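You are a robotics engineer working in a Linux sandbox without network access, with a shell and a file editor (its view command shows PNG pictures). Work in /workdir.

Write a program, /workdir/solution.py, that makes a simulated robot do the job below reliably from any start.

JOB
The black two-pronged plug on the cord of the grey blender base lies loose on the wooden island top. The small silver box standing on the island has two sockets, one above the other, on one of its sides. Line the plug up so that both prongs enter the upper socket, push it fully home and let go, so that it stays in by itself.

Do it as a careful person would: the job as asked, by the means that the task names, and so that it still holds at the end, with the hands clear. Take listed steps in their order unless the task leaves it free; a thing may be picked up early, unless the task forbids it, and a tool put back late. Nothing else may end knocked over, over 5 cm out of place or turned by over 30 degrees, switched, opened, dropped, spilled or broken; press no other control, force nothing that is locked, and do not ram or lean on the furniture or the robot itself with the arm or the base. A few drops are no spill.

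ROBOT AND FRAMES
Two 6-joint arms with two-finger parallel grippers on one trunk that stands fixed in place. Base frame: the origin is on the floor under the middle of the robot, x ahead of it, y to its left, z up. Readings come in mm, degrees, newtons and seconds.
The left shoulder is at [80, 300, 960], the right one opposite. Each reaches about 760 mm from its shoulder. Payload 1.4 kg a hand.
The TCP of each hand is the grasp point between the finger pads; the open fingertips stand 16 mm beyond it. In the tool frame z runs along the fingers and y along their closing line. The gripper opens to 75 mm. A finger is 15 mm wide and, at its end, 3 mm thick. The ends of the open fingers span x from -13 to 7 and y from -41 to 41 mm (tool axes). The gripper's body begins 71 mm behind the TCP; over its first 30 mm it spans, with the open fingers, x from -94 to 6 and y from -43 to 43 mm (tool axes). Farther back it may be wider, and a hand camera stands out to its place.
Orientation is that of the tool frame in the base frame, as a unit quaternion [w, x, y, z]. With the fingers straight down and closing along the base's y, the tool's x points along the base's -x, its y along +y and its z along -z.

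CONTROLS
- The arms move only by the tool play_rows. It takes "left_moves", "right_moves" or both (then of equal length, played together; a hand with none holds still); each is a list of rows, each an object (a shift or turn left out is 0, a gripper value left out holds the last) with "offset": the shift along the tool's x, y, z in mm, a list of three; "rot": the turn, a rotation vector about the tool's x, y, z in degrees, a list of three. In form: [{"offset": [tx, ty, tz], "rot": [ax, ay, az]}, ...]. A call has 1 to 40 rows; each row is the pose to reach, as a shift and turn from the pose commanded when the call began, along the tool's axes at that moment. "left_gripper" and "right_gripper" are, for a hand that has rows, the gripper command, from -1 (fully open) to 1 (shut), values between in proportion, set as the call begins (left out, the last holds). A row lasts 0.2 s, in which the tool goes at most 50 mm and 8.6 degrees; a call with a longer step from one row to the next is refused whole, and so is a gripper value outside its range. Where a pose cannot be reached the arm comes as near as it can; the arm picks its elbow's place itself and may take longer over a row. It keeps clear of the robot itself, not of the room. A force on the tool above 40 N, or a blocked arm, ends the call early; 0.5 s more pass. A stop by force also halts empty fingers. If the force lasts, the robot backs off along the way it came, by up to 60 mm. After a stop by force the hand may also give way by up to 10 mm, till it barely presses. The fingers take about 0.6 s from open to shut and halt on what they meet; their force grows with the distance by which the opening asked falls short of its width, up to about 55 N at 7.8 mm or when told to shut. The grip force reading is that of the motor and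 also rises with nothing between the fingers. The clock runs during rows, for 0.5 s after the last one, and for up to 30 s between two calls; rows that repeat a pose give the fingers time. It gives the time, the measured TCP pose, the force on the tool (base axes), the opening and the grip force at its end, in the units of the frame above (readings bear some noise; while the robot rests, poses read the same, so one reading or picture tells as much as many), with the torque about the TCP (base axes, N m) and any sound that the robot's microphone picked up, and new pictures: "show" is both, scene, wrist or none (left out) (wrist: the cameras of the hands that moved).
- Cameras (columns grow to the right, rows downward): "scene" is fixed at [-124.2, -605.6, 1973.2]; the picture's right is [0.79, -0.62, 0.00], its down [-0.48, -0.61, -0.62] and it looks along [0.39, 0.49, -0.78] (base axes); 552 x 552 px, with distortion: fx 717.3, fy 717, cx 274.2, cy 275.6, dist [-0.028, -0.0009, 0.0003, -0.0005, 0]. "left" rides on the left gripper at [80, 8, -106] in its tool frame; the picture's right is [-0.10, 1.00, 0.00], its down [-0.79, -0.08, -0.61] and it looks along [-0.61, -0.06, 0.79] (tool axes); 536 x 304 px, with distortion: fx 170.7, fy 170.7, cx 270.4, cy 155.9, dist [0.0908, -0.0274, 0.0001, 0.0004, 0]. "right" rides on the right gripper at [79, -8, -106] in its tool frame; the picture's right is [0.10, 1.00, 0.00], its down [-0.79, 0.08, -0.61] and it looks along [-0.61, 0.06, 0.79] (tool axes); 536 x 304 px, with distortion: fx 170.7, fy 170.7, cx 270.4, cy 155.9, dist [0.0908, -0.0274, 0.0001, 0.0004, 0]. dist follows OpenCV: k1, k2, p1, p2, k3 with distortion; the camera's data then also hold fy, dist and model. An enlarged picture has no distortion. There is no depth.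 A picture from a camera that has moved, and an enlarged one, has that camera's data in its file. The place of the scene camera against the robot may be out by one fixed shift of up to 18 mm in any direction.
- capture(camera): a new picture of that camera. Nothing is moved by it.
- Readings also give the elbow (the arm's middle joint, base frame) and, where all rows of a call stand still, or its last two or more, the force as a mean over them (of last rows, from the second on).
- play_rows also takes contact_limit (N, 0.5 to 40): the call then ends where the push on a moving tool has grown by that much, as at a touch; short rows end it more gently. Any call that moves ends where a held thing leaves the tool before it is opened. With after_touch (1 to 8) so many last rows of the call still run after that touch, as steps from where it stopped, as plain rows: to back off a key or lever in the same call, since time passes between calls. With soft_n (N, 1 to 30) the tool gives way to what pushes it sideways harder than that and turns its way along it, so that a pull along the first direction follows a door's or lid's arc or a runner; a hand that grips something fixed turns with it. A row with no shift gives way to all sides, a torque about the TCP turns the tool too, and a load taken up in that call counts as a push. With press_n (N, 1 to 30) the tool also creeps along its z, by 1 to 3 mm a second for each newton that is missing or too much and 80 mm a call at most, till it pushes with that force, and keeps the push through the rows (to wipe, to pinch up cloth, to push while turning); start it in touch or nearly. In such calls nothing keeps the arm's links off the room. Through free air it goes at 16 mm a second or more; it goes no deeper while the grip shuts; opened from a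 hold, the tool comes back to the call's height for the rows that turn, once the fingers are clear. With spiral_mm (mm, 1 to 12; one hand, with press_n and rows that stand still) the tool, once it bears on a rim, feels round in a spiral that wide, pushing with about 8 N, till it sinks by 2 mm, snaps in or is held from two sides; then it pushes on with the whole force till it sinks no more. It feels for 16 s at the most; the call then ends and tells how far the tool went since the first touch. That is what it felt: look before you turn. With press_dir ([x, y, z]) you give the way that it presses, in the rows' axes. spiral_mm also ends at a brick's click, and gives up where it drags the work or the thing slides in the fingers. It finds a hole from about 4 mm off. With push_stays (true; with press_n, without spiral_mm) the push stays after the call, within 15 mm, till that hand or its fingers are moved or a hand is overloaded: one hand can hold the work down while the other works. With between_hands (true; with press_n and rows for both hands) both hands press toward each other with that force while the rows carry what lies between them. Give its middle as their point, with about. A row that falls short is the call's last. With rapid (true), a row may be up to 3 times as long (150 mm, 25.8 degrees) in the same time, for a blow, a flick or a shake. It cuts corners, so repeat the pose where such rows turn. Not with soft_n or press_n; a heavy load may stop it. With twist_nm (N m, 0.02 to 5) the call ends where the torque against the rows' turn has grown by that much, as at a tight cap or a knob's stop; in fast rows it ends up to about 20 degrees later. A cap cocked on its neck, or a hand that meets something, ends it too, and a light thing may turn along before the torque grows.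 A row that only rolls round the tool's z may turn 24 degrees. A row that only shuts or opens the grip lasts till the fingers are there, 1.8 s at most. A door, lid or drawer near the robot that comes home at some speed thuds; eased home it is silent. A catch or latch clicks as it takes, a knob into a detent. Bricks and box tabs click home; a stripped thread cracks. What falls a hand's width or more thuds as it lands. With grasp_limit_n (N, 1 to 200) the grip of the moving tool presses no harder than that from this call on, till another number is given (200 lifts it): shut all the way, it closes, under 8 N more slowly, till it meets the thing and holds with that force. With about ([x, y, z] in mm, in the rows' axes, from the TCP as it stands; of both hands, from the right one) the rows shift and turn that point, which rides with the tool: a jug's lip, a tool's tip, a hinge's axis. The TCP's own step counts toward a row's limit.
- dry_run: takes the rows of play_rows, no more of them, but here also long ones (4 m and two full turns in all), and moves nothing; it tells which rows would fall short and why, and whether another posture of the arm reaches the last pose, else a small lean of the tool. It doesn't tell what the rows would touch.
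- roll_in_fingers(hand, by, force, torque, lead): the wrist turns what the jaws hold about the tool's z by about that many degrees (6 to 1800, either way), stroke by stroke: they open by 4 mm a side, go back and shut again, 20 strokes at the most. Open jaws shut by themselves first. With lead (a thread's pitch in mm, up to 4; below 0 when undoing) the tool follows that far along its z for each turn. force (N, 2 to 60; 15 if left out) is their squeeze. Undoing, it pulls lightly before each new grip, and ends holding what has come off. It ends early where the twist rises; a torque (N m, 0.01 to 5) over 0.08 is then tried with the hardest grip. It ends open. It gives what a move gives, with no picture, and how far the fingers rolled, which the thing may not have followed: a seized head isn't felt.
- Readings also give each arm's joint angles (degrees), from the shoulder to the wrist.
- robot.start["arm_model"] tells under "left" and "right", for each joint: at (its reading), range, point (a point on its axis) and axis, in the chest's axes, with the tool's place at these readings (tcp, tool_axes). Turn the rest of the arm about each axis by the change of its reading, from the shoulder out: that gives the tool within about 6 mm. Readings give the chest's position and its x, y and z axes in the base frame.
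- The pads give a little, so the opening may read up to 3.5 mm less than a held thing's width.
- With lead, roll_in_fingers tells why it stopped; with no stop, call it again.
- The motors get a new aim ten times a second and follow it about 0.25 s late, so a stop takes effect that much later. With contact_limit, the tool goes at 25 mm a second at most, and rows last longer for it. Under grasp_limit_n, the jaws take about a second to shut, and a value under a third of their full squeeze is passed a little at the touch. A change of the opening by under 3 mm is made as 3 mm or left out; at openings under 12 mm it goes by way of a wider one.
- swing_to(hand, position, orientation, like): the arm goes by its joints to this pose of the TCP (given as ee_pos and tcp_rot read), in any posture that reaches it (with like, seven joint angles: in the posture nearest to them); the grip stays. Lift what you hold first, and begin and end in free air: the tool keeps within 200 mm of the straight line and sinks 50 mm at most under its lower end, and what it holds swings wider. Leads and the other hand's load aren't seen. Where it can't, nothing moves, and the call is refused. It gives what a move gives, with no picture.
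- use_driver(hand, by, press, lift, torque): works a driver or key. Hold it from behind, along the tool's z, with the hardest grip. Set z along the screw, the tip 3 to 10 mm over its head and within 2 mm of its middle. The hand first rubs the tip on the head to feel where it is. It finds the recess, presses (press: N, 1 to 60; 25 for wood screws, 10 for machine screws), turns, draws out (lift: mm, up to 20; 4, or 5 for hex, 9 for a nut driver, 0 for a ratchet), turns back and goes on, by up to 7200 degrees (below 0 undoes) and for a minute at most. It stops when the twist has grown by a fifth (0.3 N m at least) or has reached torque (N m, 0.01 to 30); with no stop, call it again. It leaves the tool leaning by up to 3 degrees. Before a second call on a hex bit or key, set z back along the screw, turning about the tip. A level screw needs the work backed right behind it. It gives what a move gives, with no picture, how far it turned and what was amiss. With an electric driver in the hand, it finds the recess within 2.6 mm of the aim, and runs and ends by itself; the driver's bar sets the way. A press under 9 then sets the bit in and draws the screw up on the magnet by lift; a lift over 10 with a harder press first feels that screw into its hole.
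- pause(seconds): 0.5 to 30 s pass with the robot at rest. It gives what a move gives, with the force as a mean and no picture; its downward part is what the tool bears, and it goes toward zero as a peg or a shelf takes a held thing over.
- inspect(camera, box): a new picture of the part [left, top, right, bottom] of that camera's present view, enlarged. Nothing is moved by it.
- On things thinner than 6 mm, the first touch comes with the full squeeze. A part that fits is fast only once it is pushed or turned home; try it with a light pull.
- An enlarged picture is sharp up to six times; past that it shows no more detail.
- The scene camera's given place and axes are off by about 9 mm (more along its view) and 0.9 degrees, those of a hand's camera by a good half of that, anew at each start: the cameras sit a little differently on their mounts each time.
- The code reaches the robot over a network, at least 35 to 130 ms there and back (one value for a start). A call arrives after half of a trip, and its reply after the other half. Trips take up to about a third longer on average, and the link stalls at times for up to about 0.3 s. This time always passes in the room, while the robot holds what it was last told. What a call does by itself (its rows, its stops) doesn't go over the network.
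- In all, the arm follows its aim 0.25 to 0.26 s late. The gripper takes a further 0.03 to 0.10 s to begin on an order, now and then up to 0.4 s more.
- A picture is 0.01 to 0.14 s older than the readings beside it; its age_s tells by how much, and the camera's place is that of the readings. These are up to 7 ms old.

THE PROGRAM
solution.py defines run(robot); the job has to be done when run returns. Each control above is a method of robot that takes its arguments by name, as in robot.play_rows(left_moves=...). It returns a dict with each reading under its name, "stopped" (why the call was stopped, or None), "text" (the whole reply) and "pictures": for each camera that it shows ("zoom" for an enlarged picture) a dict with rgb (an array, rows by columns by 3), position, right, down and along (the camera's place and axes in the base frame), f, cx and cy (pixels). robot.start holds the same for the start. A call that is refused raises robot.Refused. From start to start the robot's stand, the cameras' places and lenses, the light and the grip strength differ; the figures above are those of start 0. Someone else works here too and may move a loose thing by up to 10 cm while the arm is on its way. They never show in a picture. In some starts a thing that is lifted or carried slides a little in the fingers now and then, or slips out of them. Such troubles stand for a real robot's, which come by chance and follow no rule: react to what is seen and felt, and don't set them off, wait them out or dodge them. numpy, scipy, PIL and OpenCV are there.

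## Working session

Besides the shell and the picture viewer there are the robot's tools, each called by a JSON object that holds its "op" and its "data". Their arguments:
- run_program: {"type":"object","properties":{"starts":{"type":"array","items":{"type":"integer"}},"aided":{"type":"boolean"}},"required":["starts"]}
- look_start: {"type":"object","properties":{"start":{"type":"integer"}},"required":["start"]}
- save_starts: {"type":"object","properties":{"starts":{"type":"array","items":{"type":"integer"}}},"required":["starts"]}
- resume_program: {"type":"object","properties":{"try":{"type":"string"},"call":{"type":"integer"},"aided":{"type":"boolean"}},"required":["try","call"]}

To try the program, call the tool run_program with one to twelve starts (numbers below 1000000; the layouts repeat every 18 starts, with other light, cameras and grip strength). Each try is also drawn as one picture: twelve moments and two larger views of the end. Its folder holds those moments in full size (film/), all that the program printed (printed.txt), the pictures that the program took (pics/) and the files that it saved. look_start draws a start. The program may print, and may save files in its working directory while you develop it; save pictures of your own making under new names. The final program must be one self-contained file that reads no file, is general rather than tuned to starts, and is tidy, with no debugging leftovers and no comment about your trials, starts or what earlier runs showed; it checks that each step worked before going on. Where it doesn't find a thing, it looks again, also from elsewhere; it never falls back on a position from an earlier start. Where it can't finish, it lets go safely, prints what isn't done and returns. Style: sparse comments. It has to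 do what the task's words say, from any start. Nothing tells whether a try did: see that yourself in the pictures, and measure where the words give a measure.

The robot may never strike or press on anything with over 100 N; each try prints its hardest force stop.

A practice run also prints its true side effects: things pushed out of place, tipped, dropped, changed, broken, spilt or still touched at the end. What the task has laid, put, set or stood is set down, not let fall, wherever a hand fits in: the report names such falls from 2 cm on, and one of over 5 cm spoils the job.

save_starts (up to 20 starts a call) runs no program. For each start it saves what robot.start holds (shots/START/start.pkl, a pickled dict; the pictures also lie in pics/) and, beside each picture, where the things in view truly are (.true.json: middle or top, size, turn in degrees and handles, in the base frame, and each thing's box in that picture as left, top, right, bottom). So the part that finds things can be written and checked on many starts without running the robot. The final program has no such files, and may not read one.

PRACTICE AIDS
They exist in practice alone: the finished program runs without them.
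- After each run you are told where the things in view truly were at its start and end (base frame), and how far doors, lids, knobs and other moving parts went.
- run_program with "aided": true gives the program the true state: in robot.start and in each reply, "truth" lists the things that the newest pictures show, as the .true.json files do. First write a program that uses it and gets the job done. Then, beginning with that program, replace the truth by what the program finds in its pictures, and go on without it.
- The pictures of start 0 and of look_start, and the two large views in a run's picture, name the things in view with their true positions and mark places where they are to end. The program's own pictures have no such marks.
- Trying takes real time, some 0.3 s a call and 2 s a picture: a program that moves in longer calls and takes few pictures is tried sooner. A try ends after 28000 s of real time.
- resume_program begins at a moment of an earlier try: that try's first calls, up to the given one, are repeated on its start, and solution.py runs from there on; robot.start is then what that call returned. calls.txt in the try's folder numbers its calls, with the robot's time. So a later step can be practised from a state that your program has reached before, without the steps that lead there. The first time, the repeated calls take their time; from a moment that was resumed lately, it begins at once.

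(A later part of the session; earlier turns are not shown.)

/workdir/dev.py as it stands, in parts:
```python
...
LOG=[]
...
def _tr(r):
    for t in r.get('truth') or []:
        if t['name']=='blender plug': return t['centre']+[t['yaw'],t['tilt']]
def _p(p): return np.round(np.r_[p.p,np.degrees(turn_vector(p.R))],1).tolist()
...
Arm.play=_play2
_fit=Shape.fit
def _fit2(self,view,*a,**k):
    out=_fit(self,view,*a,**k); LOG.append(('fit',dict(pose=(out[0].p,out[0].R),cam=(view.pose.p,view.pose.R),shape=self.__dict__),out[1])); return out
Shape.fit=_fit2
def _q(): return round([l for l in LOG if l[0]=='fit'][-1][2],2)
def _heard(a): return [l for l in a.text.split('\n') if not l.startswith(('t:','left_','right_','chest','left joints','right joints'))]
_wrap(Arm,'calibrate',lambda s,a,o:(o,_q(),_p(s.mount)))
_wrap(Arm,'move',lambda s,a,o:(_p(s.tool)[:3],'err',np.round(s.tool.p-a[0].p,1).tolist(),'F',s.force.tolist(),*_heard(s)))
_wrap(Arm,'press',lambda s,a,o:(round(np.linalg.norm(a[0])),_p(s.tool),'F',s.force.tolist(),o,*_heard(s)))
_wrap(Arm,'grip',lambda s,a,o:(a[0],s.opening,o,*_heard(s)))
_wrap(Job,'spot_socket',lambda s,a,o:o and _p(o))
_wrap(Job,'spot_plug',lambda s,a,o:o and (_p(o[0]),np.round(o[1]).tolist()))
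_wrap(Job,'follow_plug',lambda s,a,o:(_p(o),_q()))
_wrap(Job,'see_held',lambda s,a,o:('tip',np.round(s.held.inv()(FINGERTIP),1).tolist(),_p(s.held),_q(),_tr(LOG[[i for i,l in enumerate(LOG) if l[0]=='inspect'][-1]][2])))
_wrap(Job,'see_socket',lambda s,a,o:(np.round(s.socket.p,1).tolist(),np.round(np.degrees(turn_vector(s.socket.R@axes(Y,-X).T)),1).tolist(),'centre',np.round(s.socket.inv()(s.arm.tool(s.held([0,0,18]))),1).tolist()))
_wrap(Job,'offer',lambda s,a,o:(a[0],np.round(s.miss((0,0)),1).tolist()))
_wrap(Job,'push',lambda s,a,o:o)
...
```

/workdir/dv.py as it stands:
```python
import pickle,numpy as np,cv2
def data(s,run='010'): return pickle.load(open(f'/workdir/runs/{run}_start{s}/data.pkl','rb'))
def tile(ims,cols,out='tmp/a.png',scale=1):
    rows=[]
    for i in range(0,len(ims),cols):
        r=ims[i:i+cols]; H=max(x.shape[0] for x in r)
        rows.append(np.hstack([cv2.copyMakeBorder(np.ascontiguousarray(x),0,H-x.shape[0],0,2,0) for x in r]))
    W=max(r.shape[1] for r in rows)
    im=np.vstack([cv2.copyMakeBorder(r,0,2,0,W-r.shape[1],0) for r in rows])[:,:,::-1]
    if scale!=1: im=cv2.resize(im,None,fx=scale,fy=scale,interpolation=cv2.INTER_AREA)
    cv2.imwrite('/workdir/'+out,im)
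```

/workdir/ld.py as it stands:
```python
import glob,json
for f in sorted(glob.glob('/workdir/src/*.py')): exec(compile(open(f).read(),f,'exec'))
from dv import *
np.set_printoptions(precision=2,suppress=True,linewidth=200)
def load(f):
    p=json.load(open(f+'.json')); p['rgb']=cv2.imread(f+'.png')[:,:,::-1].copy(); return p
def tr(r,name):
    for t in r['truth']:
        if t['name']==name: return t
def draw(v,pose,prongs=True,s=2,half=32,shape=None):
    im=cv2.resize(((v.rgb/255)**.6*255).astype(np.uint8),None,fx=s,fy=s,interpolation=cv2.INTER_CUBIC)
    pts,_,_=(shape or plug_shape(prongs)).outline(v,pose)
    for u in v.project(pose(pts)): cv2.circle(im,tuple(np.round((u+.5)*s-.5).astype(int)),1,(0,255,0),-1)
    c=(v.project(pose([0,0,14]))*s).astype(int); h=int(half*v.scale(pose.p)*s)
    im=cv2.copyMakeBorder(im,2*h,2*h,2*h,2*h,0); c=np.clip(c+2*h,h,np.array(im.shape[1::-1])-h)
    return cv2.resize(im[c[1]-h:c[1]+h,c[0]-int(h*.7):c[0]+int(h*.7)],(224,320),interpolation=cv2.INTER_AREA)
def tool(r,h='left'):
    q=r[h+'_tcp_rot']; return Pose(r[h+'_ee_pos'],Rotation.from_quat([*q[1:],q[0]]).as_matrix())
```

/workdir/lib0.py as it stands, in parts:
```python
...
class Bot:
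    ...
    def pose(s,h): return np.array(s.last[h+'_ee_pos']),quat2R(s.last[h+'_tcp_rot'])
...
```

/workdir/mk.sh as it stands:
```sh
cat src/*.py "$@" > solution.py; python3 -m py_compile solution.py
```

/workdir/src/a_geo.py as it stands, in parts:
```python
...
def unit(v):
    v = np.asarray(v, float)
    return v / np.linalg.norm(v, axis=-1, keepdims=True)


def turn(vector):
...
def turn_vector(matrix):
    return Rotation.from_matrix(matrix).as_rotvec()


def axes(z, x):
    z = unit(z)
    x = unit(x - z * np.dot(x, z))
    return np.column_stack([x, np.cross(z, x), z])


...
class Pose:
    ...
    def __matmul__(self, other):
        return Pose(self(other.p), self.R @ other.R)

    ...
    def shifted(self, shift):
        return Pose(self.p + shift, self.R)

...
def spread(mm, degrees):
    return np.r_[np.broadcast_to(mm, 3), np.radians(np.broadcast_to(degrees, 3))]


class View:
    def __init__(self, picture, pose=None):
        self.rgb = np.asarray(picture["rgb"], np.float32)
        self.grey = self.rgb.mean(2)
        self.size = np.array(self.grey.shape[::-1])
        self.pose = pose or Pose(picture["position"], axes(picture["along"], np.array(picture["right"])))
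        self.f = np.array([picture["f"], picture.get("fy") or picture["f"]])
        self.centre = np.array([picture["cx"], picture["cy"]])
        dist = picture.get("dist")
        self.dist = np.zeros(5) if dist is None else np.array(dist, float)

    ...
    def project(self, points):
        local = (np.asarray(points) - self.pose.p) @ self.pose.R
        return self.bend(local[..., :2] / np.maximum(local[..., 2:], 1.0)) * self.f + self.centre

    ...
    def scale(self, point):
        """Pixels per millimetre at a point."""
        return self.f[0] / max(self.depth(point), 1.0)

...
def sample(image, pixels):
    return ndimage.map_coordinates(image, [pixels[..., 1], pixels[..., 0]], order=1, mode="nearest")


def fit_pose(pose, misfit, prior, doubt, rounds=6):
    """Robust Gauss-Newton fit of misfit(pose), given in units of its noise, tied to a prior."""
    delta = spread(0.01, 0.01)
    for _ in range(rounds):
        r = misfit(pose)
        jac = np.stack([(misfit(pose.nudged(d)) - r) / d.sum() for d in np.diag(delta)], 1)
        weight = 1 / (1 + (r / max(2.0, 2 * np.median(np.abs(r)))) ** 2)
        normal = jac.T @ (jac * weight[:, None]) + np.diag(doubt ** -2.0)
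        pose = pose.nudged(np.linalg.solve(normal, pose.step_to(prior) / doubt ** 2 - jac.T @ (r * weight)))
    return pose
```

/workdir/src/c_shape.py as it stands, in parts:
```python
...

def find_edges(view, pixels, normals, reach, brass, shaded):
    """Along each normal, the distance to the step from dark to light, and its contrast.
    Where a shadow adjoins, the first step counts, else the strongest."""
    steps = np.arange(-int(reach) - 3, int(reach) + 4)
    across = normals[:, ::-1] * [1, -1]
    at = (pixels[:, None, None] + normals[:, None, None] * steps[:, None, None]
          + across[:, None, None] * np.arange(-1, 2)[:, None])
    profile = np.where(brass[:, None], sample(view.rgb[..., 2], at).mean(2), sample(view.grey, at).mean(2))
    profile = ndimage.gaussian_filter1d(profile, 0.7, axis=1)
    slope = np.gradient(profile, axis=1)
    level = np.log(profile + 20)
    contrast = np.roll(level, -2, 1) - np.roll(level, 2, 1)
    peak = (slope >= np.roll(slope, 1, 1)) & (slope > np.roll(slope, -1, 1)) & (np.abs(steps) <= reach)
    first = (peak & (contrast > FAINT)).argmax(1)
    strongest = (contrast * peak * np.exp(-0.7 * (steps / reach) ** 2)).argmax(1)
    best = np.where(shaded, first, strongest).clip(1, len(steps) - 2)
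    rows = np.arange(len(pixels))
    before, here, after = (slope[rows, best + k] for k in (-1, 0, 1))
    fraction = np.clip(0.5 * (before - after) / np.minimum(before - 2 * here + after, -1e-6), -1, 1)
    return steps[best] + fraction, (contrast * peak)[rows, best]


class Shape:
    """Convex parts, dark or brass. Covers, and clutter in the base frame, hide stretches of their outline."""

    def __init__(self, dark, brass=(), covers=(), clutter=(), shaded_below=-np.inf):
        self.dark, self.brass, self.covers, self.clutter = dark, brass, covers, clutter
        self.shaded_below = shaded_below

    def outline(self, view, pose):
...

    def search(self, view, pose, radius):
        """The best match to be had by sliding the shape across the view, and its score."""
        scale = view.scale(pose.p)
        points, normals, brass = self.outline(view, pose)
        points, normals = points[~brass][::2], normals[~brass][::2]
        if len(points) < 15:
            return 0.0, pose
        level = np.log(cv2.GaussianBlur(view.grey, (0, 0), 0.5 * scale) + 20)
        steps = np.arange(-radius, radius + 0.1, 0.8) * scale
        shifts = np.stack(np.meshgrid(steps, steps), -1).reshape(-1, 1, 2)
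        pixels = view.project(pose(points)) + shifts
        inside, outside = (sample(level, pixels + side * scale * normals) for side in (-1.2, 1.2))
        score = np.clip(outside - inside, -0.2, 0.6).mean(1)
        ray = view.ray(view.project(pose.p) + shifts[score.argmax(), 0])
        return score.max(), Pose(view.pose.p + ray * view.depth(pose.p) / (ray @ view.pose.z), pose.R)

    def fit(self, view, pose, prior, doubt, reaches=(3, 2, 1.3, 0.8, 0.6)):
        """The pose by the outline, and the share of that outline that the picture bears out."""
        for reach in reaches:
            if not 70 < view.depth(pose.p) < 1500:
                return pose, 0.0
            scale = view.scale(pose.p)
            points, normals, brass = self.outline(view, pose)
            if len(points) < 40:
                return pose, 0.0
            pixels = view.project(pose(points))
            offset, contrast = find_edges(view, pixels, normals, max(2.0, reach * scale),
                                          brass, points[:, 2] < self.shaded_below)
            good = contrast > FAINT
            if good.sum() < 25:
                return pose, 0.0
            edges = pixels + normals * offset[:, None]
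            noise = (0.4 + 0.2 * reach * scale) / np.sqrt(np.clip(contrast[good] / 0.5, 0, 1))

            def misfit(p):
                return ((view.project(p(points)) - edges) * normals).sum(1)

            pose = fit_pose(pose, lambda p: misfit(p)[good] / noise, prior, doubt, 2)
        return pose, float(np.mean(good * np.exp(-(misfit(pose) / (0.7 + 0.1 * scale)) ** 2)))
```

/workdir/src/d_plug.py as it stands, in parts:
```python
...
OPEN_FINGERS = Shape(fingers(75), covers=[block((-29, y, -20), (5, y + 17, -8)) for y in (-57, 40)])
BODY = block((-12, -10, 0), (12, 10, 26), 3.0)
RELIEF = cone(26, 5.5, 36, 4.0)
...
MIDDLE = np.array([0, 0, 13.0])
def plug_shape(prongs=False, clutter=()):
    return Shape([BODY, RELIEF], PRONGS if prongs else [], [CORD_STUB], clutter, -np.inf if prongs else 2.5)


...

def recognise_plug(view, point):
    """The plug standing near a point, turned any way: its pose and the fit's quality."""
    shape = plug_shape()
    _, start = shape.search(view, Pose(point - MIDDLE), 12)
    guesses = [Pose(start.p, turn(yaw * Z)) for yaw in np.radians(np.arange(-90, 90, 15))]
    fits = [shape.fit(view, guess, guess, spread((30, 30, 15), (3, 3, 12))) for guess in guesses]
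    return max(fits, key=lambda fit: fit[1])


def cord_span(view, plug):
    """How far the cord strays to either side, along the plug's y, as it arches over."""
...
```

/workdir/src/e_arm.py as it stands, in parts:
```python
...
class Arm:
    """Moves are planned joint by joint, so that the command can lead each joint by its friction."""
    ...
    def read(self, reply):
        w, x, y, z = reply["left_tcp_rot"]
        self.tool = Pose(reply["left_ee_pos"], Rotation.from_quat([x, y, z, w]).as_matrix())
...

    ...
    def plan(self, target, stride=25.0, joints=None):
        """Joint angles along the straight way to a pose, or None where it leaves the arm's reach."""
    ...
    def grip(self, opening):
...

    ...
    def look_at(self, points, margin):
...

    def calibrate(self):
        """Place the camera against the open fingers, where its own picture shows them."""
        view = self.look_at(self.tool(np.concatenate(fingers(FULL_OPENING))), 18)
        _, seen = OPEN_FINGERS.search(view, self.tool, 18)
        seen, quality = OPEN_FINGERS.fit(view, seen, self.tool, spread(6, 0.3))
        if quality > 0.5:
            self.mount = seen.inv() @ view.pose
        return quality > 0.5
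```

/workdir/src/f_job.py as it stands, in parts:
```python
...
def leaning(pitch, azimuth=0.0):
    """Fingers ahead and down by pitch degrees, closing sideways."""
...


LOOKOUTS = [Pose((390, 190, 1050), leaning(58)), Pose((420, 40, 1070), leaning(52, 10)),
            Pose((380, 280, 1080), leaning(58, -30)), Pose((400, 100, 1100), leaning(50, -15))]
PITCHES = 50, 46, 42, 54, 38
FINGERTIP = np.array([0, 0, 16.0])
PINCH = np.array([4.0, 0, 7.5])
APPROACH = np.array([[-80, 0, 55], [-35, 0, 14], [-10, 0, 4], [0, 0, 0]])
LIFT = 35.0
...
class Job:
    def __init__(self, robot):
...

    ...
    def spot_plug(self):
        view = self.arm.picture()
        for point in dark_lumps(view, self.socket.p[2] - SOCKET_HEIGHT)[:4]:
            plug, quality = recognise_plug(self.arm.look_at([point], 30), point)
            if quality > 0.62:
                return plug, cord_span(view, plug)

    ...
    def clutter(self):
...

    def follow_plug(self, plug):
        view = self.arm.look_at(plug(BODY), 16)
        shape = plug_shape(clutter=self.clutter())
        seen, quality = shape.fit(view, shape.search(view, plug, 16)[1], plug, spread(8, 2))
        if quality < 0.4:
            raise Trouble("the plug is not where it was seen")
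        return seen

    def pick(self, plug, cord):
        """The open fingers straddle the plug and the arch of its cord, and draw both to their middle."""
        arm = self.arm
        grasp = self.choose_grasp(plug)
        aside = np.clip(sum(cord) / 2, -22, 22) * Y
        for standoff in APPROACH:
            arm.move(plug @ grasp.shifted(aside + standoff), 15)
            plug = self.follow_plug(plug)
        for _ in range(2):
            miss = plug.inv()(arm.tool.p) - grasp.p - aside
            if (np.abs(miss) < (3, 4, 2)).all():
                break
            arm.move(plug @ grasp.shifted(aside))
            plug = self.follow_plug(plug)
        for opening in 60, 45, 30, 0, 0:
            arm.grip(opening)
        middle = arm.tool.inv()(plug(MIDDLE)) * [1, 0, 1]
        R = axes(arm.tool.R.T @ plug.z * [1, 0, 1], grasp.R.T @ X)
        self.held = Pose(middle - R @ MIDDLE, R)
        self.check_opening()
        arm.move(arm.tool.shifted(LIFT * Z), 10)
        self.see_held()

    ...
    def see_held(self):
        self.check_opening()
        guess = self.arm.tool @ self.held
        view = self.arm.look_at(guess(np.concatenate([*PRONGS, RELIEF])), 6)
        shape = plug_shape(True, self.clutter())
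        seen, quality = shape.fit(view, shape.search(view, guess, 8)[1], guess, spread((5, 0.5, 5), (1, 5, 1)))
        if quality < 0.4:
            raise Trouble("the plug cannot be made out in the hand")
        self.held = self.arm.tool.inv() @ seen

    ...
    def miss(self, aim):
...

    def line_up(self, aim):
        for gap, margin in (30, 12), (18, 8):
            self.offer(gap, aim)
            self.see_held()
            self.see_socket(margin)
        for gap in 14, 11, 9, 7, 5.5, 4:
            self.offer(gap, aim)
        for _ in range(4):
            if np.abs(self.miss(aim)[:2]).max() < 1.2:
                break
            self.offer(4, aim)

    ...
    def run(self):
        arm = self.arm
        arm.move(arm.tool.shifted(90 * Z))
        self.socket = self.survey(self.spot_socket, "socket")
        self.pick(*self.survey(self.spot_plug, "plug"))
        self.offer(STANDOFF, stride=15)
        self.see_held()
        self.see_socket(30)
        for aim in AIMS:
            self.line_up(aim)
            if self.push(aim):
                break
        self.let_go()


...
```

View /workdir/tmp/a.png

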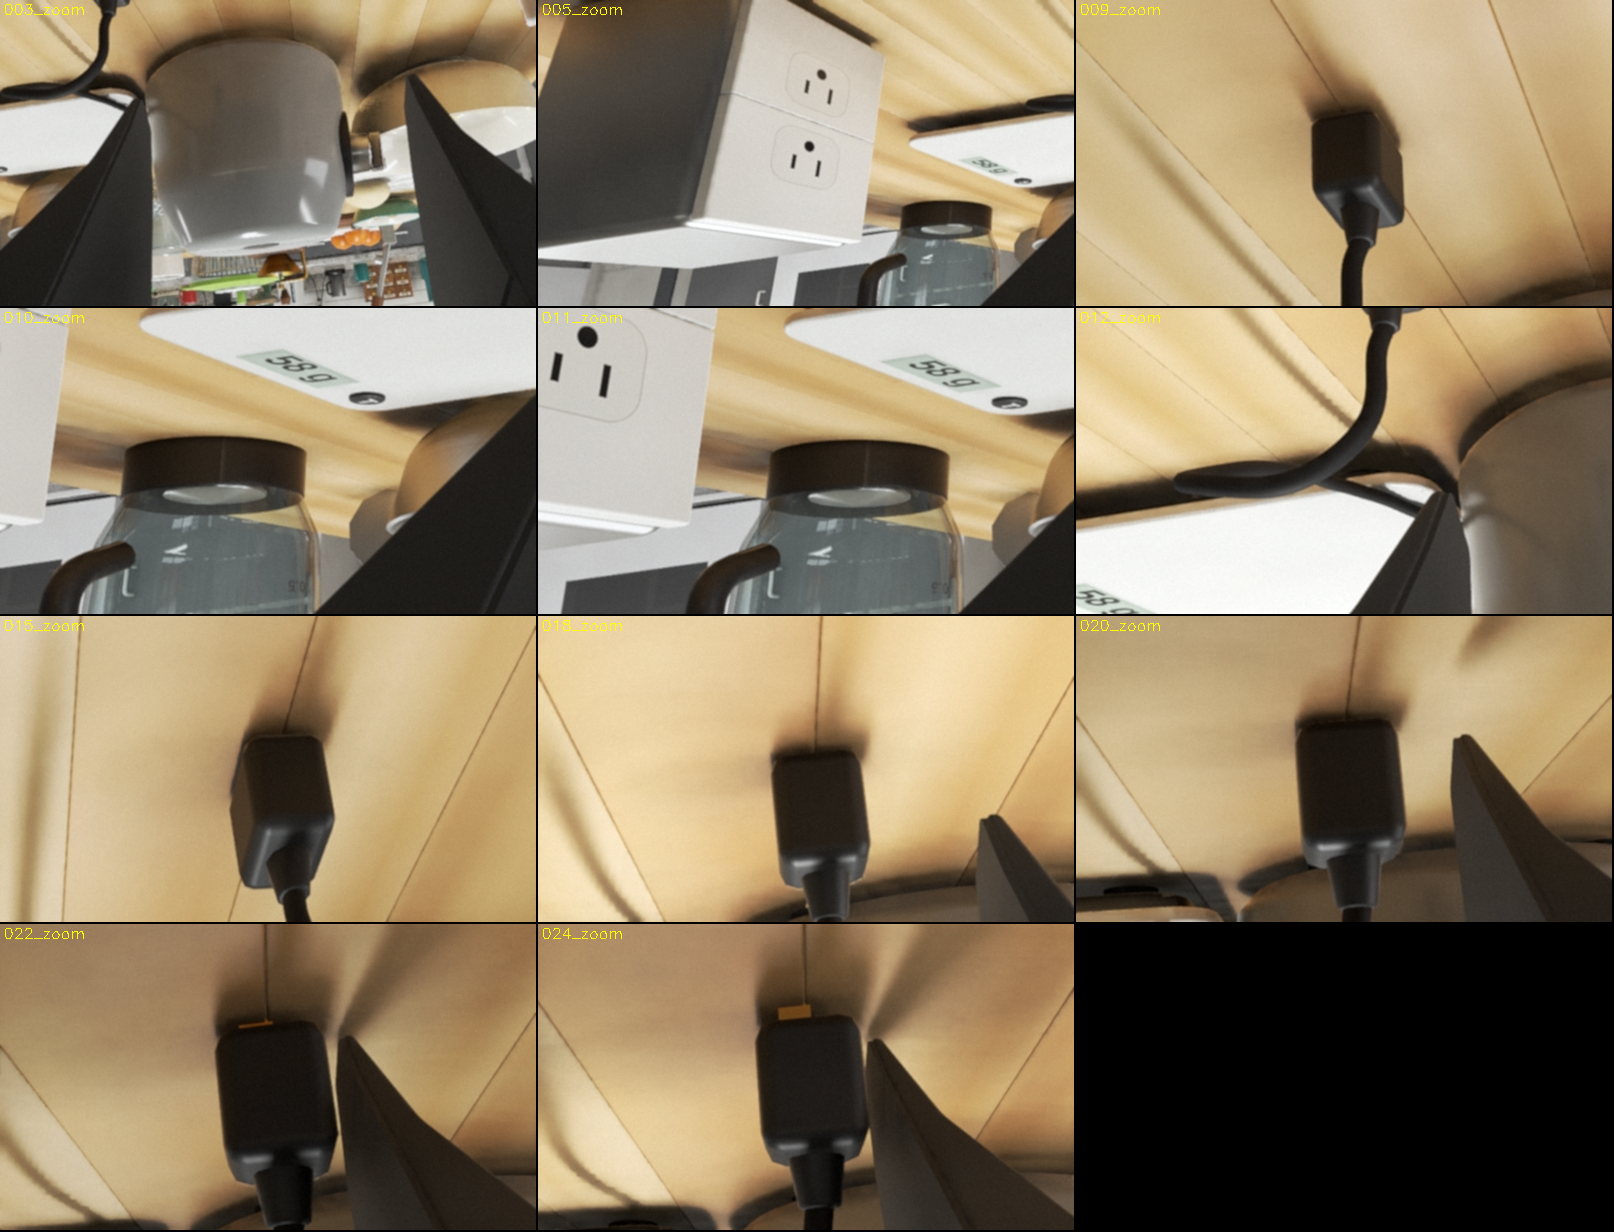

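```bash
cd /workdir; cat > lg.py <<'E'
from ld import *
def log(run): return pickle.load(open(glob.glob(f'/workdir/runs/{run}')[0]+'/log.pkl','rb'))
def truths(L):
    for i,l in enumerate(L):
        if l[0] in('inspect','capture','play_rows') and l[2].get('truth'):
            t=tr(l[2],'blender plug'); c=tr(l[2],'blender cord')
            print(i,l[0],l[2].get('left_ee_pos'),t and (t['centre'],t['yaw'],t['tilt']),c and (c.get('corners'),c.get('top_z')))
E
python3 -c "
from lg import *
truths(log('011*'))"; ls runs/011_start0/film
```

```text
1 play_rows [303.7, 301.5, 974.2] ([500.0, 100.0, 918.0], -179.0, 0) ([[665.0, 51.0, 922.0], [680.0, 72.0, 930.0], [491.0, 99.0, 967.0], [489.0, 53.0, 980.0]], 987.0)
4 play_rows [390.2, 189.6, 1051.0] ([500.0, 100.0, 918.0], -179.0, 0) ([[665.0, 51.0, 922.0], [680.0, 72.0, 930.0], [491.0, 99.0, 967.0], [489.0, 53.0, 980.0]], 987.0)
7 inspect None ([500.0, 100.0, 918.0], -179.0, 0) ([[665.0, 51.0, 922.0], [680.0, 72.0, 930.0], [491.0, 99.0, 967.0], [489.0, 53.0, 980.0]], 987.0)
10 capture None ([500.0, 100.0, 918.0], -179.0, 0) ([[665.0, 51.0, 922.0], [680.0, 72.0, 930.0], [491.0, 99.0, 967.0], [489.0, 53.0, 980.0]], 987.0)
11 inspect None ([500.0, 100.0, 918.0], -179.0, 0) ([[665.0, 51.0, 922.0], [680.0, 72.0, 930.0], [491.0, 99.0, 967.0], [489.0, 53.0, 980.0]], 987.0)
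13 play_rows [389.9, 191.3, 1050.2] ([500.0, 100.0, 918.0], -179.0, 0) ([[665.0, 51.0, 922.0], [680.0, 72.0, 930.0], [491.0, 99.0, 967.0], [489.0, 53.0, 980.0]], 987.0)
16 capture None ([500.0, 100.0, 918.0], -179.0, 0) ([[665.0, 51.0, 922.0], [680.0, 72.0, 930.0], [491.0, 99.0, 967.0], [489.0, 53.0, 980.0]], 987.0)
17 inspect None ([500.0, 100.0, 918.0], -179.0, 0) ([[665.0, 51.0, 922.0], [680.0, 72.0, 930.0], [491.0, 99.0, 967.0], [489.0, 53.0, 980.0]], 987.0)
30 inspect None ([500.0, 100.0, 918.0], -179.0, 0) ([[665.0, 51.0, 922.0], [680.0, 72.0, 930.0], [491.0, 99.0, 967.0], [489.0, 53.0, 980.0]], 987.0)
43 inspect None ([500.0, 100.0, 918.0], -179.0, 0) ([[665.0, 51.0, 922.0], [680.0, 72.0, 930.0], [491.0, 99.0, 967.0], [489.0, 53.0, 980.0]], 987.0)
56 inspect None ([500.0, 100.0, 918.0], -179.0, 0) ([[665.0, 51.0, 922.0], [680.0, 72.0, 930.0], [491.0, 99.0, 967.0], [489.0, 53.0, 980.0]], 987.0)
70 play_rows [419.9, 37.9, 1070.9] ([500.0, 100.0, 918.0], -179.0, 0) ([[665.0, 51.0, 922.0], [680.0, 72.0, 930.0], [491.0, 99.0, 967.0], [489.0, 53.0, 980.0]], 987.0)
73 capture None ([500.0, 100.0, 918.0], -179.0, 0) ([[665.0, 51.0, 922.0], [680.0, 72.0, 930.0], [491.0, 99.0, 967.0], [489.0, 53.0, 980.0]], 987.0)
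74 inspect None ([500.0, 100.0, 918.0], -179.0, 0) ([[665.0, 51.0, 922.0], [680.0, 72.0, 930.0], [491.0, 99.0, 967.0], [489.0, 53.0, 980.0]], 987.0)
88 play_rows [417.8, 85.4, 952.3] ([500.0, 100.0, 918.0], -179.0, 0) ([[665.0, 51.0, 922.0], [680.0, 72.0, 930.0], [491.0, 99.0, 967.0], [489.0, 53.0, 980.0]], 987.0)
91 inspect None ([500.0, 100.0, 918.0], -179.0, 0) ([[665.0, 51.0, 922.0], [680.0, 72.0, 930.0], [491.0, 99.0, 967.0], [489.0, 53.0, 980.0]], 987.0)
94 play_rows [467.0, 83.6, 923.3] ([500.0, 100.0, 918.0], -179.0, 0) ([[665.0, 51.0, 922.0], [680.0, 72.0, 930.0], [491.0, 99.0, 967.0], [489.0, 53.0, 980.0]], 987.0)
97 inspect None ([500.0, 100.0, 918.0], -179.0, 0) ([[665.0, 51.0, 922.0], [680.0, 72.0, 930.0], [491.0, 99.0, 967.0], [489.0, 53.0, 980.0]], 987.0)
100 play_rows [496.2, 82.0, 913.3] ([501.0, 100.0, 919.0], -179.0, 3) ([[660.0, 47.0, 921.0], [680.0, 72.0, 930.0], [494.0, 99.0, 968.0], [493.0, 50.0, 980.0]], 988.0)
103 inspect None ([501.0, 100.0, 919.0], -179.0, 3) ([[660.0, 47.0, 921.0], [680.0, 72.0, 930.0], [494.0, 99.0, 968.0], [493.0, 50.0, 980.0]], 988.0)
106 play_rows [502.2, 82.2, 915.7] ([503.0, 100.0, 920.0], -179.0, 8) ([[661.0, 46.0, 921.0], [680.0, 72.0, 930.0], [500.0, 100.0, 969.0], [501.0, 52.0, 983.0]], 990.0)
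109 inspect None ([503.0, 100.0, 920.0], -179.0, 8) ([[661.0, 46.0, 921.0], [680.0, 72.0, 930.0], [500.0, 100.0, 969.0], [501.0, 52.0, 983.0]], 990.0)
112 play_rows [503.9, 84.8, 916.2] ([507.0, 95.0, 920.0], 170.0, 11) ([[662.0, 46.0, 922.0], [680.0, 72.0, 930.0], [507.0, 93.0, 970.0], [495.0, 54.0, 988.0]], 992.0)
115 play_rows [506.4, 85.6, 917.4] ([514.0, 83.0, 921.0], 138.0, 13) ([[665.0, 52.0, 922.0], [680.0, 72.0, 930.0], [491.0, 65.0, 995.0], [492.0, 59.0, 992.0]], 995.0)
118 play_rows [507.6, 86.2, 916.5] ([515.0, 81.0, 921.0], 131.0, 16) ([[665.0, 52.0, 922.0], [680.0, 72.0, 930.0], [491.0, 65.0, 995.0], [493.0, 60.0, 991.0]], 995.0)
121 play_rows [507.1, 85.9, 915.7] ([506.0, 82.0, 922.0], 86.0, 17) ([[665.0, 52.0, 922.0], [680.0, 72.0, 930.0], [509.0, 79.0, 945.0], [492.0, 64.0, 990.0]], 997.0)
124 play_rows [507.1, 86.0, 915.6] ([506.0, 82.0, 922.0], 86.0, 17) ([[665.0, 52.0, 922.0], [680.0, 72.0, 930.0], [509.0, 79.0, 945.0], [492.0, 64.0, 990.0]], 997.0)
00_0s.png
01_0s.png
02_5s.png
03_5s.png
04_12s.png
05_12s.png
06_17s.png
07_17s.png
08_23s.png
09_23s.png
10_23s.png
11_23s.png
```

View /workdir/runs/011_start0/film.png

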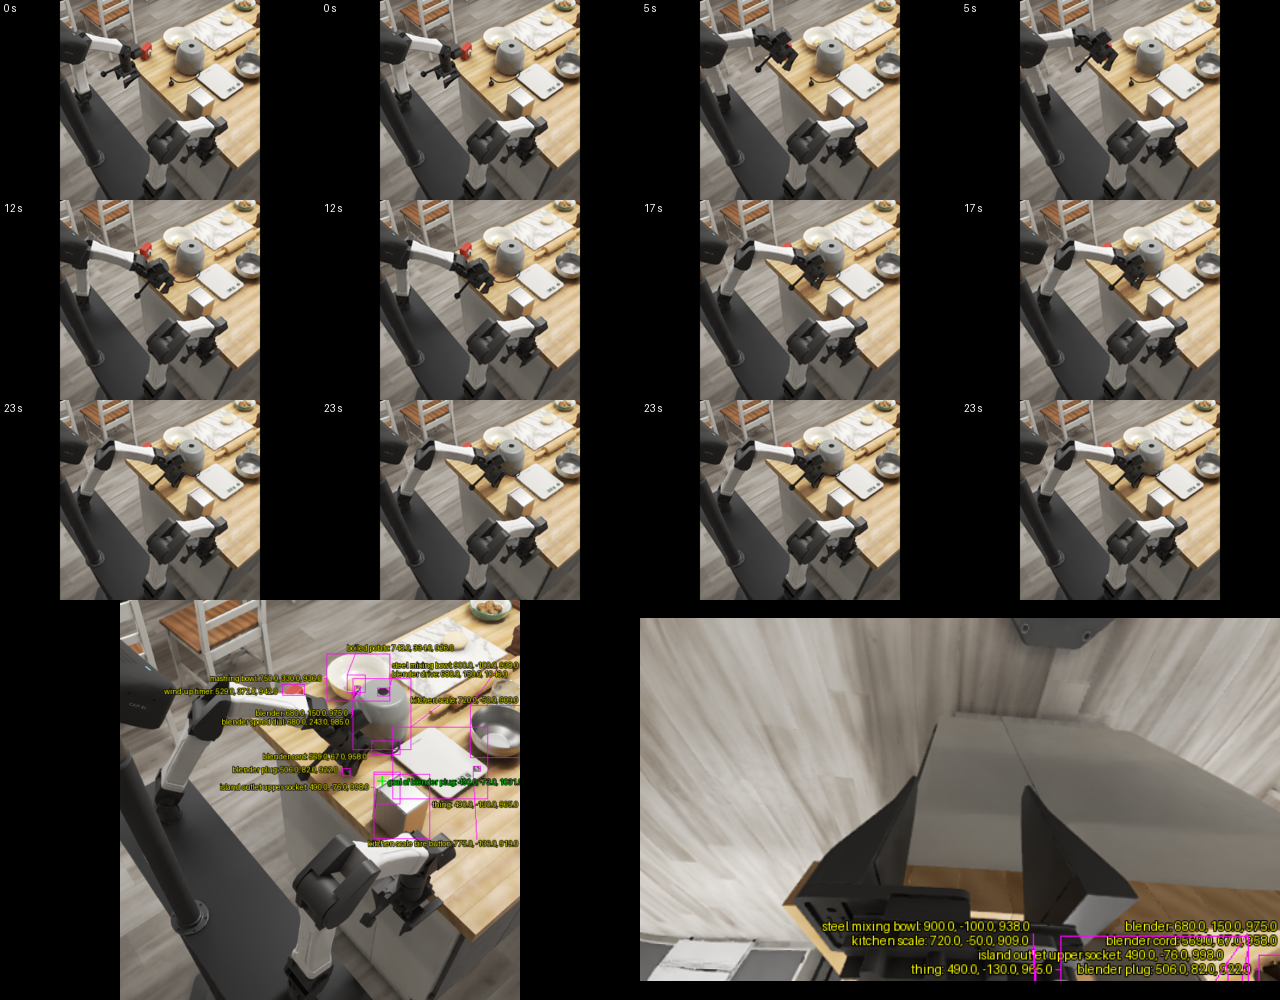

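```bash
cd /workdir; cat >> lg.py <<'E'
def mkshape(d):
    s=Shape([]); s.__dict__.update(d); return s
def fits(L):
    "every Shape.fit with its view"
    out=[];pic=None
    for i,l in enumerate(L):
        if l[0]=='inspect': pic=l[2]['pictures']['zoom']; k=i
        if l[0]=='fit': out.append((k,View(pic,Pose(*l[1]['cam'])),Pose(*l[1]['pose']),mkshape(l[1]['shape']),l[2]))
    return out
E
cat > t9.py <<'E'
from lg import *
F=fits(log('011*'))
print([(f[0],round(f[4],2),f[2].p.round().tolist(),round(np.degrees(turn_vector(f[2].R))[2])) for f in F if f[0]==17])
best={}
for f in F[1:]:
    if f[0] not in best or f[4]>best[f[0]][4]: best[f[0]]=f
tile([draw(f[1],f[2],shape=f[3]) for k,f in best.items() if k not in(30,43,56)],6)
class R: pass
for s,dx in((0,0),(2,50),(1,100)):
    R.start=pickle.load(open(f'shots/{s}/start.pkl','rb')); A=Arm(R)
    def mg(q): return 'X' if q is None else (np.degrees(q[-1]).round().astype(int).tolist(),round(np.degrees(np.minimum(np.array(q)-A.limits[0],A.limits[1]-q).min())))
    q0=A.plan(A.tool.shifted([0,0,90]))[-1]
    q1=A.plan(LOOKOUTS[0],joints=q0)[-1]
    print([mg(A.plan(l,joints=q1)) for l in LOOKOUTS])
    for b in(28,34,40):
        G=Pose([-14,0,16],leaning(b)); pl=Pose([500+dx,100,900])
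        a=A.plan((pl@G).shifted([-70,0,60]),joints=q1)
        g=A.plan(pl@G,joints=a[-1]); l=A.plan((pl@G).shifted([0,0,35]),joints=g[-1]); S=Pose([490+dx,-72.5,989],turn(-X*np.pi/2))
        i=A.plan((S@G).shifted([0,70,0]),joints=l[-1]); j=i and A.plan((S@G).shifted([-10,-25,0]),joints=i[-1])
        print(dx,b,mg(a),mg(g),mg(l),mg(i),mg(j))
E
python3 t9.py
```

```text
[(17, 0.52, [508.0, 90.0, 877.0], -100), (17, 0.52, [508.0, 89.0, 877.0], -99), (17, 0.21, [511.0, 89.0, 874.0], -55), (17, 0.41, [495.0, 94.0, 886.0], -39), (17, 0.36, [483.0, 99.0, 899.0], -31), (17, 0.53, [485.0, 100.0, 897.0], -7), (17, 0.54, [484.0, 100.0, 898.0], -7), (17, 0.54, [485.0, 100.0, 897.0], -7), (17, 0.19, [511.0, 90.0, 877.0], 24), (17, 0.43, [493.0, 97.0, 892.0], 71), (17, 0.51, [496.0, 95.0, 890.0], 72), (17, 0.51, [496.0, 95.0, 890.0], 72)]
[([22, -1, 92, 58, 101, 18], 28), ([43, 26, 55, 74, 119, 46], 13), ([-1, -3, 87, 68, 74, -27], 18), ([34, 5, 78, 59, 102, 15], 28)]
0 28 ([41, -3, 127, 1, 125, 22], 36) ([34, 15, 123, -15, 119, 17], 47) ([34, 11, 119, -7, 119, 17], 53) ([30, 24, 138, -71, 92, 90], 15) ([43, 31, 125, -65, 105, 90], 16)
0 34 ([39, -1, 121, 11, 122, 25], 37) ([33, 16, 117, -4, 117, 20], 53) ([33, 13, 112, 4, 117, 20], 59) ([27, 25, 136, -71, 83, 90], 16) ([41, 31, 124, -65, 97, 90], 17)
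0 40 ([38, 2, 114, 21, 118, 27], 35) ([31, 18, 110, 7, 114, 21], 60) ([31, 15, 105, 14, 114, 21], 63) ([25, 26, 134, -70, 75, 90], 17) ([38, 31, 123, -65, 88, 90], 18)
[([22, -1, 92, 59, 101, 18], 28), ([43, 26, 55, 74, 119, 46], 13), ([-1, -3, 87, 68, 74, -27], 18), ([34, 5, 78, 59, 102, 15], 28)]
50 28 ([36, 6, 119, -1, 121, 19], 37) ([30, 23, 112, -14, 116, 15], 56) ([30, 20, 108, -6, 116, 15], 61) ([27, 30, 126, -66, 89, 90], 20) ([39, 36, 114, -61, 101, 90], 21)
50 34 ([34, 8, 112, 10, 118, 21], 36) ([29, 24, 105, -2, 114, 17], 60) ([29, 21, 101, 5, 114, 17], 63) ([24, 31, 124, -65, 80, 90], 21) ([36, 37, 114, -60, 92, 90], 22)
50 40 ([33, 10, 105, 20, 115, 23], 34) ([28, 26, 98, 9, 111, 19], 63) ([28, 24, 93, 16, 111, 19], 65) ([22, 32, 122, -64, 72, 90], 22) ([34, 37, 112, -59, 84, 90], 23)
[([22, -1, 92, 59, 101, 18], 28), ([43, 26, 55, 74, 119, 46], 13), ([-1, -3, 87, 68, 74, -27], 18), ([34, 5, 78, 59, 102, 15], 28)]
100 28 ([31, 14, 109, -1, 117, 16], 36) ([27, 32, 99, -10, 113, 13], 60) ([27, 29, 95, -3, 113, 13], 63) ([24, 37, 114, -60, 86, 90], 26) ([35, 43, 102, -55, 97, 90], 27)
100 34 ([30, 16, 102, 10, 115, 18], 35) ([26, 33, 92, 2, 111, 15], 63) ([26, 31, 87, 9, 111, 15], 65) ([21, 38, 112, -59, 77, 90], 27) ([33, 43, 101, -54, 89, 90], 27)
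100 40 ([29, 19, 94, 21, 112, 20], 34) ([25, 36, 84, 14, 109, 17], 65) ([25, 34, 78, 21, 109, 17], 66) ([19, 39, 109, -58, 69, 90], 27) ([31, 44, 99, -53, 81, 90], 27)
```

View /workdir/tmp/a.png

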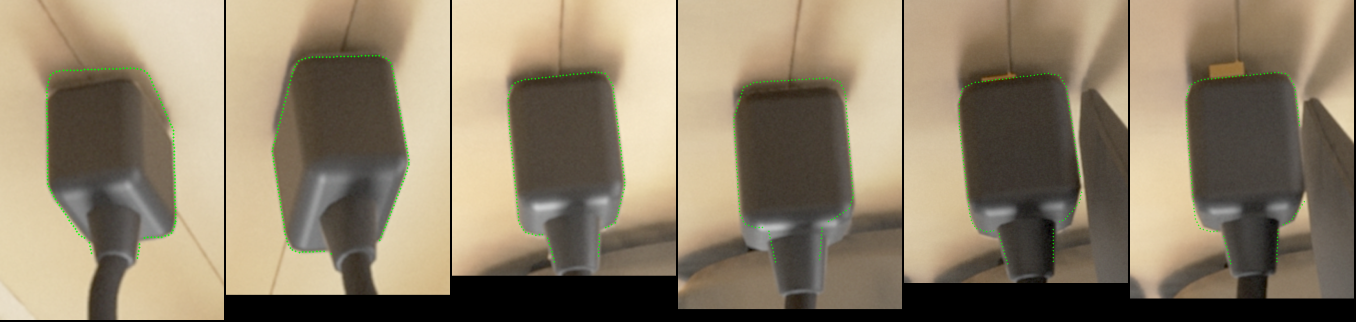

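```bash
cd /workdir; cat > t9.py <<'E'
from lg import *
F=fits(log('011*'))
V=[(f[1],f[2]) for f in F if f[0] in(17,97)]; V=[V[5],V[-1]]
for s,k in((2,'b'),(5,'c'),(3,'b'),(7,'c')):
    D=data(s); v=View(D[k+'_p']); vv=View(D[k]['pictures']['left']); T=np.array(tr(D[k],'blender plug')['centre'])-[0,0,18]
    V.append((v,plug_shape().search(v,Pose(T),25)[1]))
rows=[[],[],[],[]]
for v,p in V:
    c=v.project(p([0,0,15])).astype(int); h=int(28*v.scale(p.p))
    im=cv2.copyMakeBorder(v.rgb,2*h,2*h,2*h,2*h,0); c+=2*h
    im=cv2.resize(im[c[1]-h:c[1]+h,c[0]-int(h*.75):c[0]+int(h*.75)],(180,240),interpolation=cv2.INTER_AREA)
    R,G,B=im.transpose(2,0,1)
    def n(a): a=(a-np.percentile(a,1))/(np.percentile(a,99)-np.percentile(a,1)); return np.repeat((a.clip(0,1)*255).astype(np.uint8)[...,None],3,2)
    rows[0].append(im.clip(0,255).astype(np.uint8)); rows[1].append(n(np.log(im.mean(2)+20))); rows[2].append(n(np.log((R-.6*B).clip(0)+10))); rows[3].append(n(np.log(R+10)-np.log(B+10)))
tile(sum(rows,[]),6)
E
python3 t9.py
```

```text
(no output)
```

View /workdir/tmp/a.png

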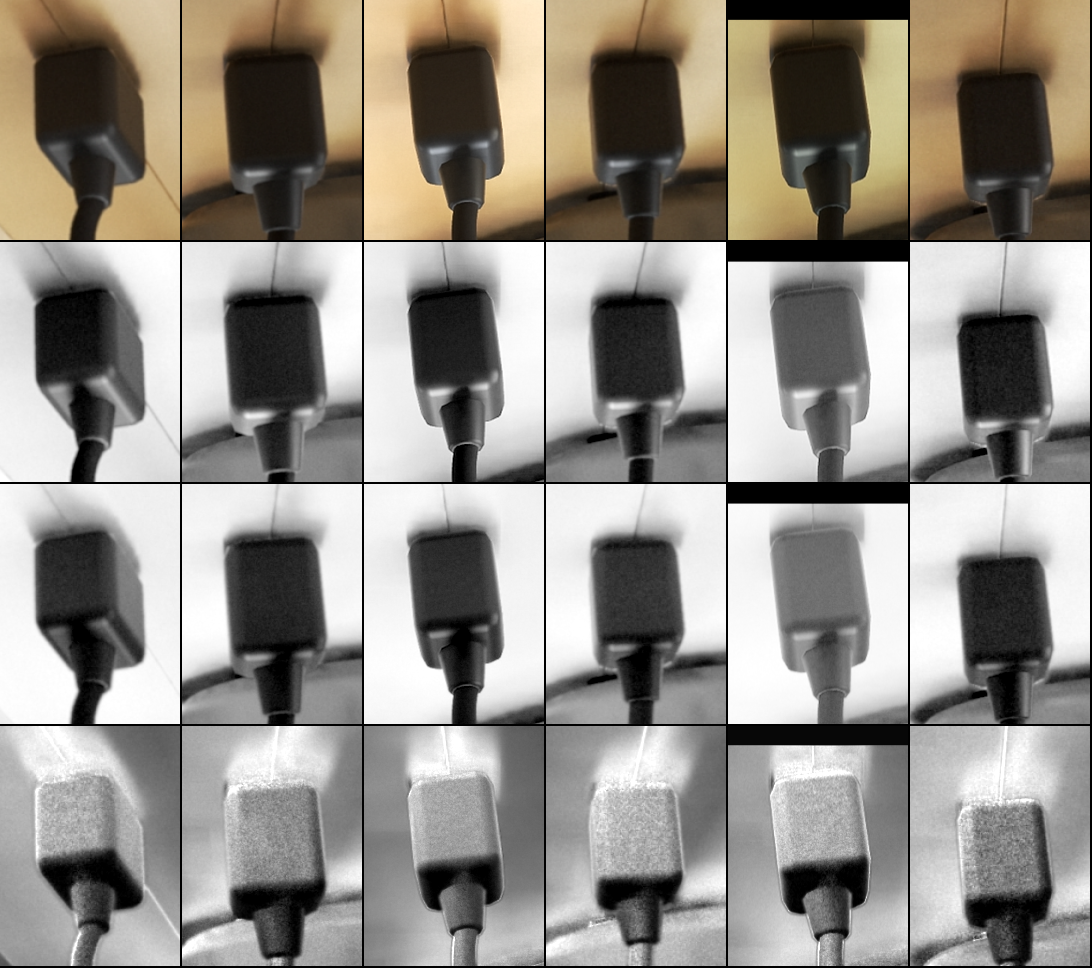

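```bash
cd /workdir; python3 - <<'E'
s=open('/workdir/src/c_shape.py').read()
s=s.replace('''def find_edges(view, pixels, normals, reach, brass, shaded):''','''def find_edges(view, tone, pixels, normals, reach, brass, shaded):''')
s=s.replace("sample(view.rgb[..., 2], at).mean(2), sample(view.grey, at).mean(2))","sample(view.rgb[..., 2], at).mean(2), sample(tone, at).mean(2))")
s=s.replace('''    def __init__(self, dark, brass=(), covers=(), clutter=(), shaded_below=-np.inf):
        self.dark, self.brass, self.covers, self.clutter = dark, brass, covers, clutter
        self.shaded_below = shaded_below
''','''    def __init__(self, dark, brass=(), covers=(), clutter=(), on_wood=False):
        self.dark, self.brass, self.covers, self.clutter, self.on_wood = dark, brass, covers, clutter, on_wood

    def tone(self, view):
        return view.warm if self.on_wood else view.grey
''')
s=s.replace("cv2.GaussianBlur(view.grey, (0, 0), 0.5 * scale)","cv2.GaussianBlur(self.tone(view), (0, 0), 0.5 * scale)")
s=s.replace('''find_edges(view, pixels, normals, max(2.0, reach * scale),
                                          brass, points[:, 2] < self.shaded_below)''','''find_edges(view, self.tone(view), pixels, normals, max(2.0, reach * scale),
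                                          brass, self.on_wood & (points[:, 2] < 2.5))''')
s=s.replace('''    def search(self, view, pose, radius):
        """The best match to be had by sliding the shape across the view, and its score."""''','''    def search(self, view, pose, radius):
        """The best match to be had by sliding the shape across the view."""''').replace("return 0.0, pose","return pose").replace("return score.max(), Pose(","return Pose(")
s=s.rstrip()+'''

    def find(self, view, guesses, radius, doubt, depths=(0,)):
        """The best fit, starting from each guess at each depth along the line of sight."""
        fits = []
        for depth in depths:
            ray = unit(guesses[0].p - view.pose.p)
            shift = self.search(view, guesses[0].shifted(depth * ray), radius).p - guesses[0].p
            fits += [self.fit(view, guess.shifted(shift), guess, doubt) for guess in guesses]
        return max(fits, key=lambda fit: fit[1])


'''
open('/workdir/src/c_shape.py','w').write(s)
s=open('/workdir/src/a_geo.py').read()
s=s.replace('''        self.grey = self.rgb.mean(2)
''','''        self.grey = self.rgb.mean(2)
        self.warm = np.maximum(1.6 * self.rgb[..., 0] - self.rgb[..., 2], 0)
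''')
open('/workdir/src/a_geo.py','w').write(s)
s=open('/workdir/src/d_plug.py').read()
i=s.index('def recognise_plug')
s=s[:i].replace("clutter, -np.inf if prongs else 2.5)","clutter, not prongs)")+'''def recognise_plug(view, point):
    """The plug standing near a point, turned any way: its pose and the fit's quality."""
    guesses = [Pose(point - MIDDLE, turn(yaw * Z)) for yaw in np.radians(np.arange(0, 180, 15))]
    return plug_shape().find(view, guesses, 12, spread((40, 40, 20), (3, 3, 12)), (-20, 0, 20, 40))


'''
open('/workdir/src/d_plug.py','w').write(s)
s=open('/workdir/src/e_arm.py').read()
s=s.replace('''        _, seen = OPEN_FINGERS.search(view, self.tool, 18)
        seen, quality = OPEN_FINGERS.fit(view, seen, self.tool, spread(6, 0.3))
''','''        seen, quality = OPEN_FINGERS.find(view, [self.tool], 18, spread(6, 0.3), (-6, 6))
''')
open('/workdir/src/e_arm.py','w').write(s)
s=open('/workdir/src/f_job.py').read()
s=s.replace("PITCHES = 50, 46, 42, 54, 38","PITCHES = 32, 28").replace("PINCH = np.array([4.0, 0, 7.5])","PINCH = np.array([0.5, 0, 10.0])")
s=s.replace("[[-80, 0, 55], [-35, 0, 14], [-10, 0, 4], [0, 0, 0]]","[[-70, 0, 75], [-40, 0, 30], [-16, 0, 8], [0, 0, 0]]")
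s=s.replace('''                return plug, cord_span(view, plug)''','''                return plug if plug.x[0] > 0 else plug @ Pose(R=turn(np.pi * Z))''')
s=s.replace('''        view = self.arm.look_at(plug(BODY), 16)
        shape = plug_shape(clutter=self.clutter())
        seen, quality = shape.fit(view, shape.search(view, plug, 16)[1], plug, spread(8, 2))
''','''        view = self.arm.look_at(plug(np.concatenate([BODY, RELIEF])), 14)
        upright = Pose(plug.p, axes(Z, plug.x))
        seen, quality = plug_shape(clutter=self.clutter()).find(view, [upright], 16, spread(8, (3, 0.7, 1)), (-8, 0, 8))
''')
s=s.replace('''    def pick(self, plug, cord):
        """The open fingers straddle the plug and the arch of its cord, and draw both to their middle."""''','''    def pick(self, plug):
        """A flat hand keeps the broad fingers behind the cord, whose arch would twist the plug if squeezed."""''')
s=s.replace('''        aside = np.clip(sum(cord) / 2, -22, 22) * Y
''','''        arm.grip(52)
''').replace("aside + standoff","standoff").replace(" - grasp.p - aside"," - grasp.p").replace("grasp.shifted(aside)","grasp").replace("(3, 4, 2)","(2.5, 3, 2)").replace("60, 45, 30, 0, 0","38, 28, 0, 0")
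s=s.replace('''        shape = plug_shape(True, self.clutter())
        seen, quality = shape.fit(view, shape.search(view, guess, 8)[1], guess, spread((5, 0.5, 5), (1, 5, 1)))
''','''        seen, quality = plug_shape(True, self.clutter()).find(view, [guess], 8, spread((5, 0.5, 5), (1, 5, 1)), (-4, 0, 4))
''').replace("self.pick(*self.survey","self.pick(self.survey").replace("(30, 12), (18, 8)","(40, 12), (22, 8)").replace("for gap in 14, 11, 9,","for gap in 17, 14, 11, 9,")
open('/workdir/src/f_job.py','w').write(s)
s=open('/workdir/dev.py').read()
s=s.replace("_fit=Shape.fit","_fit=Shape.find").replace("Shape.fit=_fit2","Shape.find=_fit2").replace("o and (_p(o[0]),np.round(o[1]).tolist())","o and (_p(o),_q())").replace("(_p(o),_q()))\n_wrap(Job,'see_held'","(_p(o),_q(),_tl()))\n_wrap(Job,'see_held'").replace("_tr(LOG[[i for i,l in enumerate(LOG) if l[0]=='inspect'][-1]][2])","_tl()").replace("def _heard","def _tl(): return _tr([l for l in LOG if l[0] in('inspect','play_rows')][-1][2])\ndef _heard").replace("(a[0],s.opening,o,*_heard(s))","(a[0],s.opening,o,_tl(),*_heard(s))").replace("s.force.tolist(),o,*","s.force.tolist(),o,_tl(),*").replace("np.round(s.miss((0,0)),1).tolist())","np.round(s.miss((0,0)),1).tolist(),_tl())")
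open('/workdir/dev.py','w').write(s)
E
sh mk.sh dev.py
```

```text
(no output)
```

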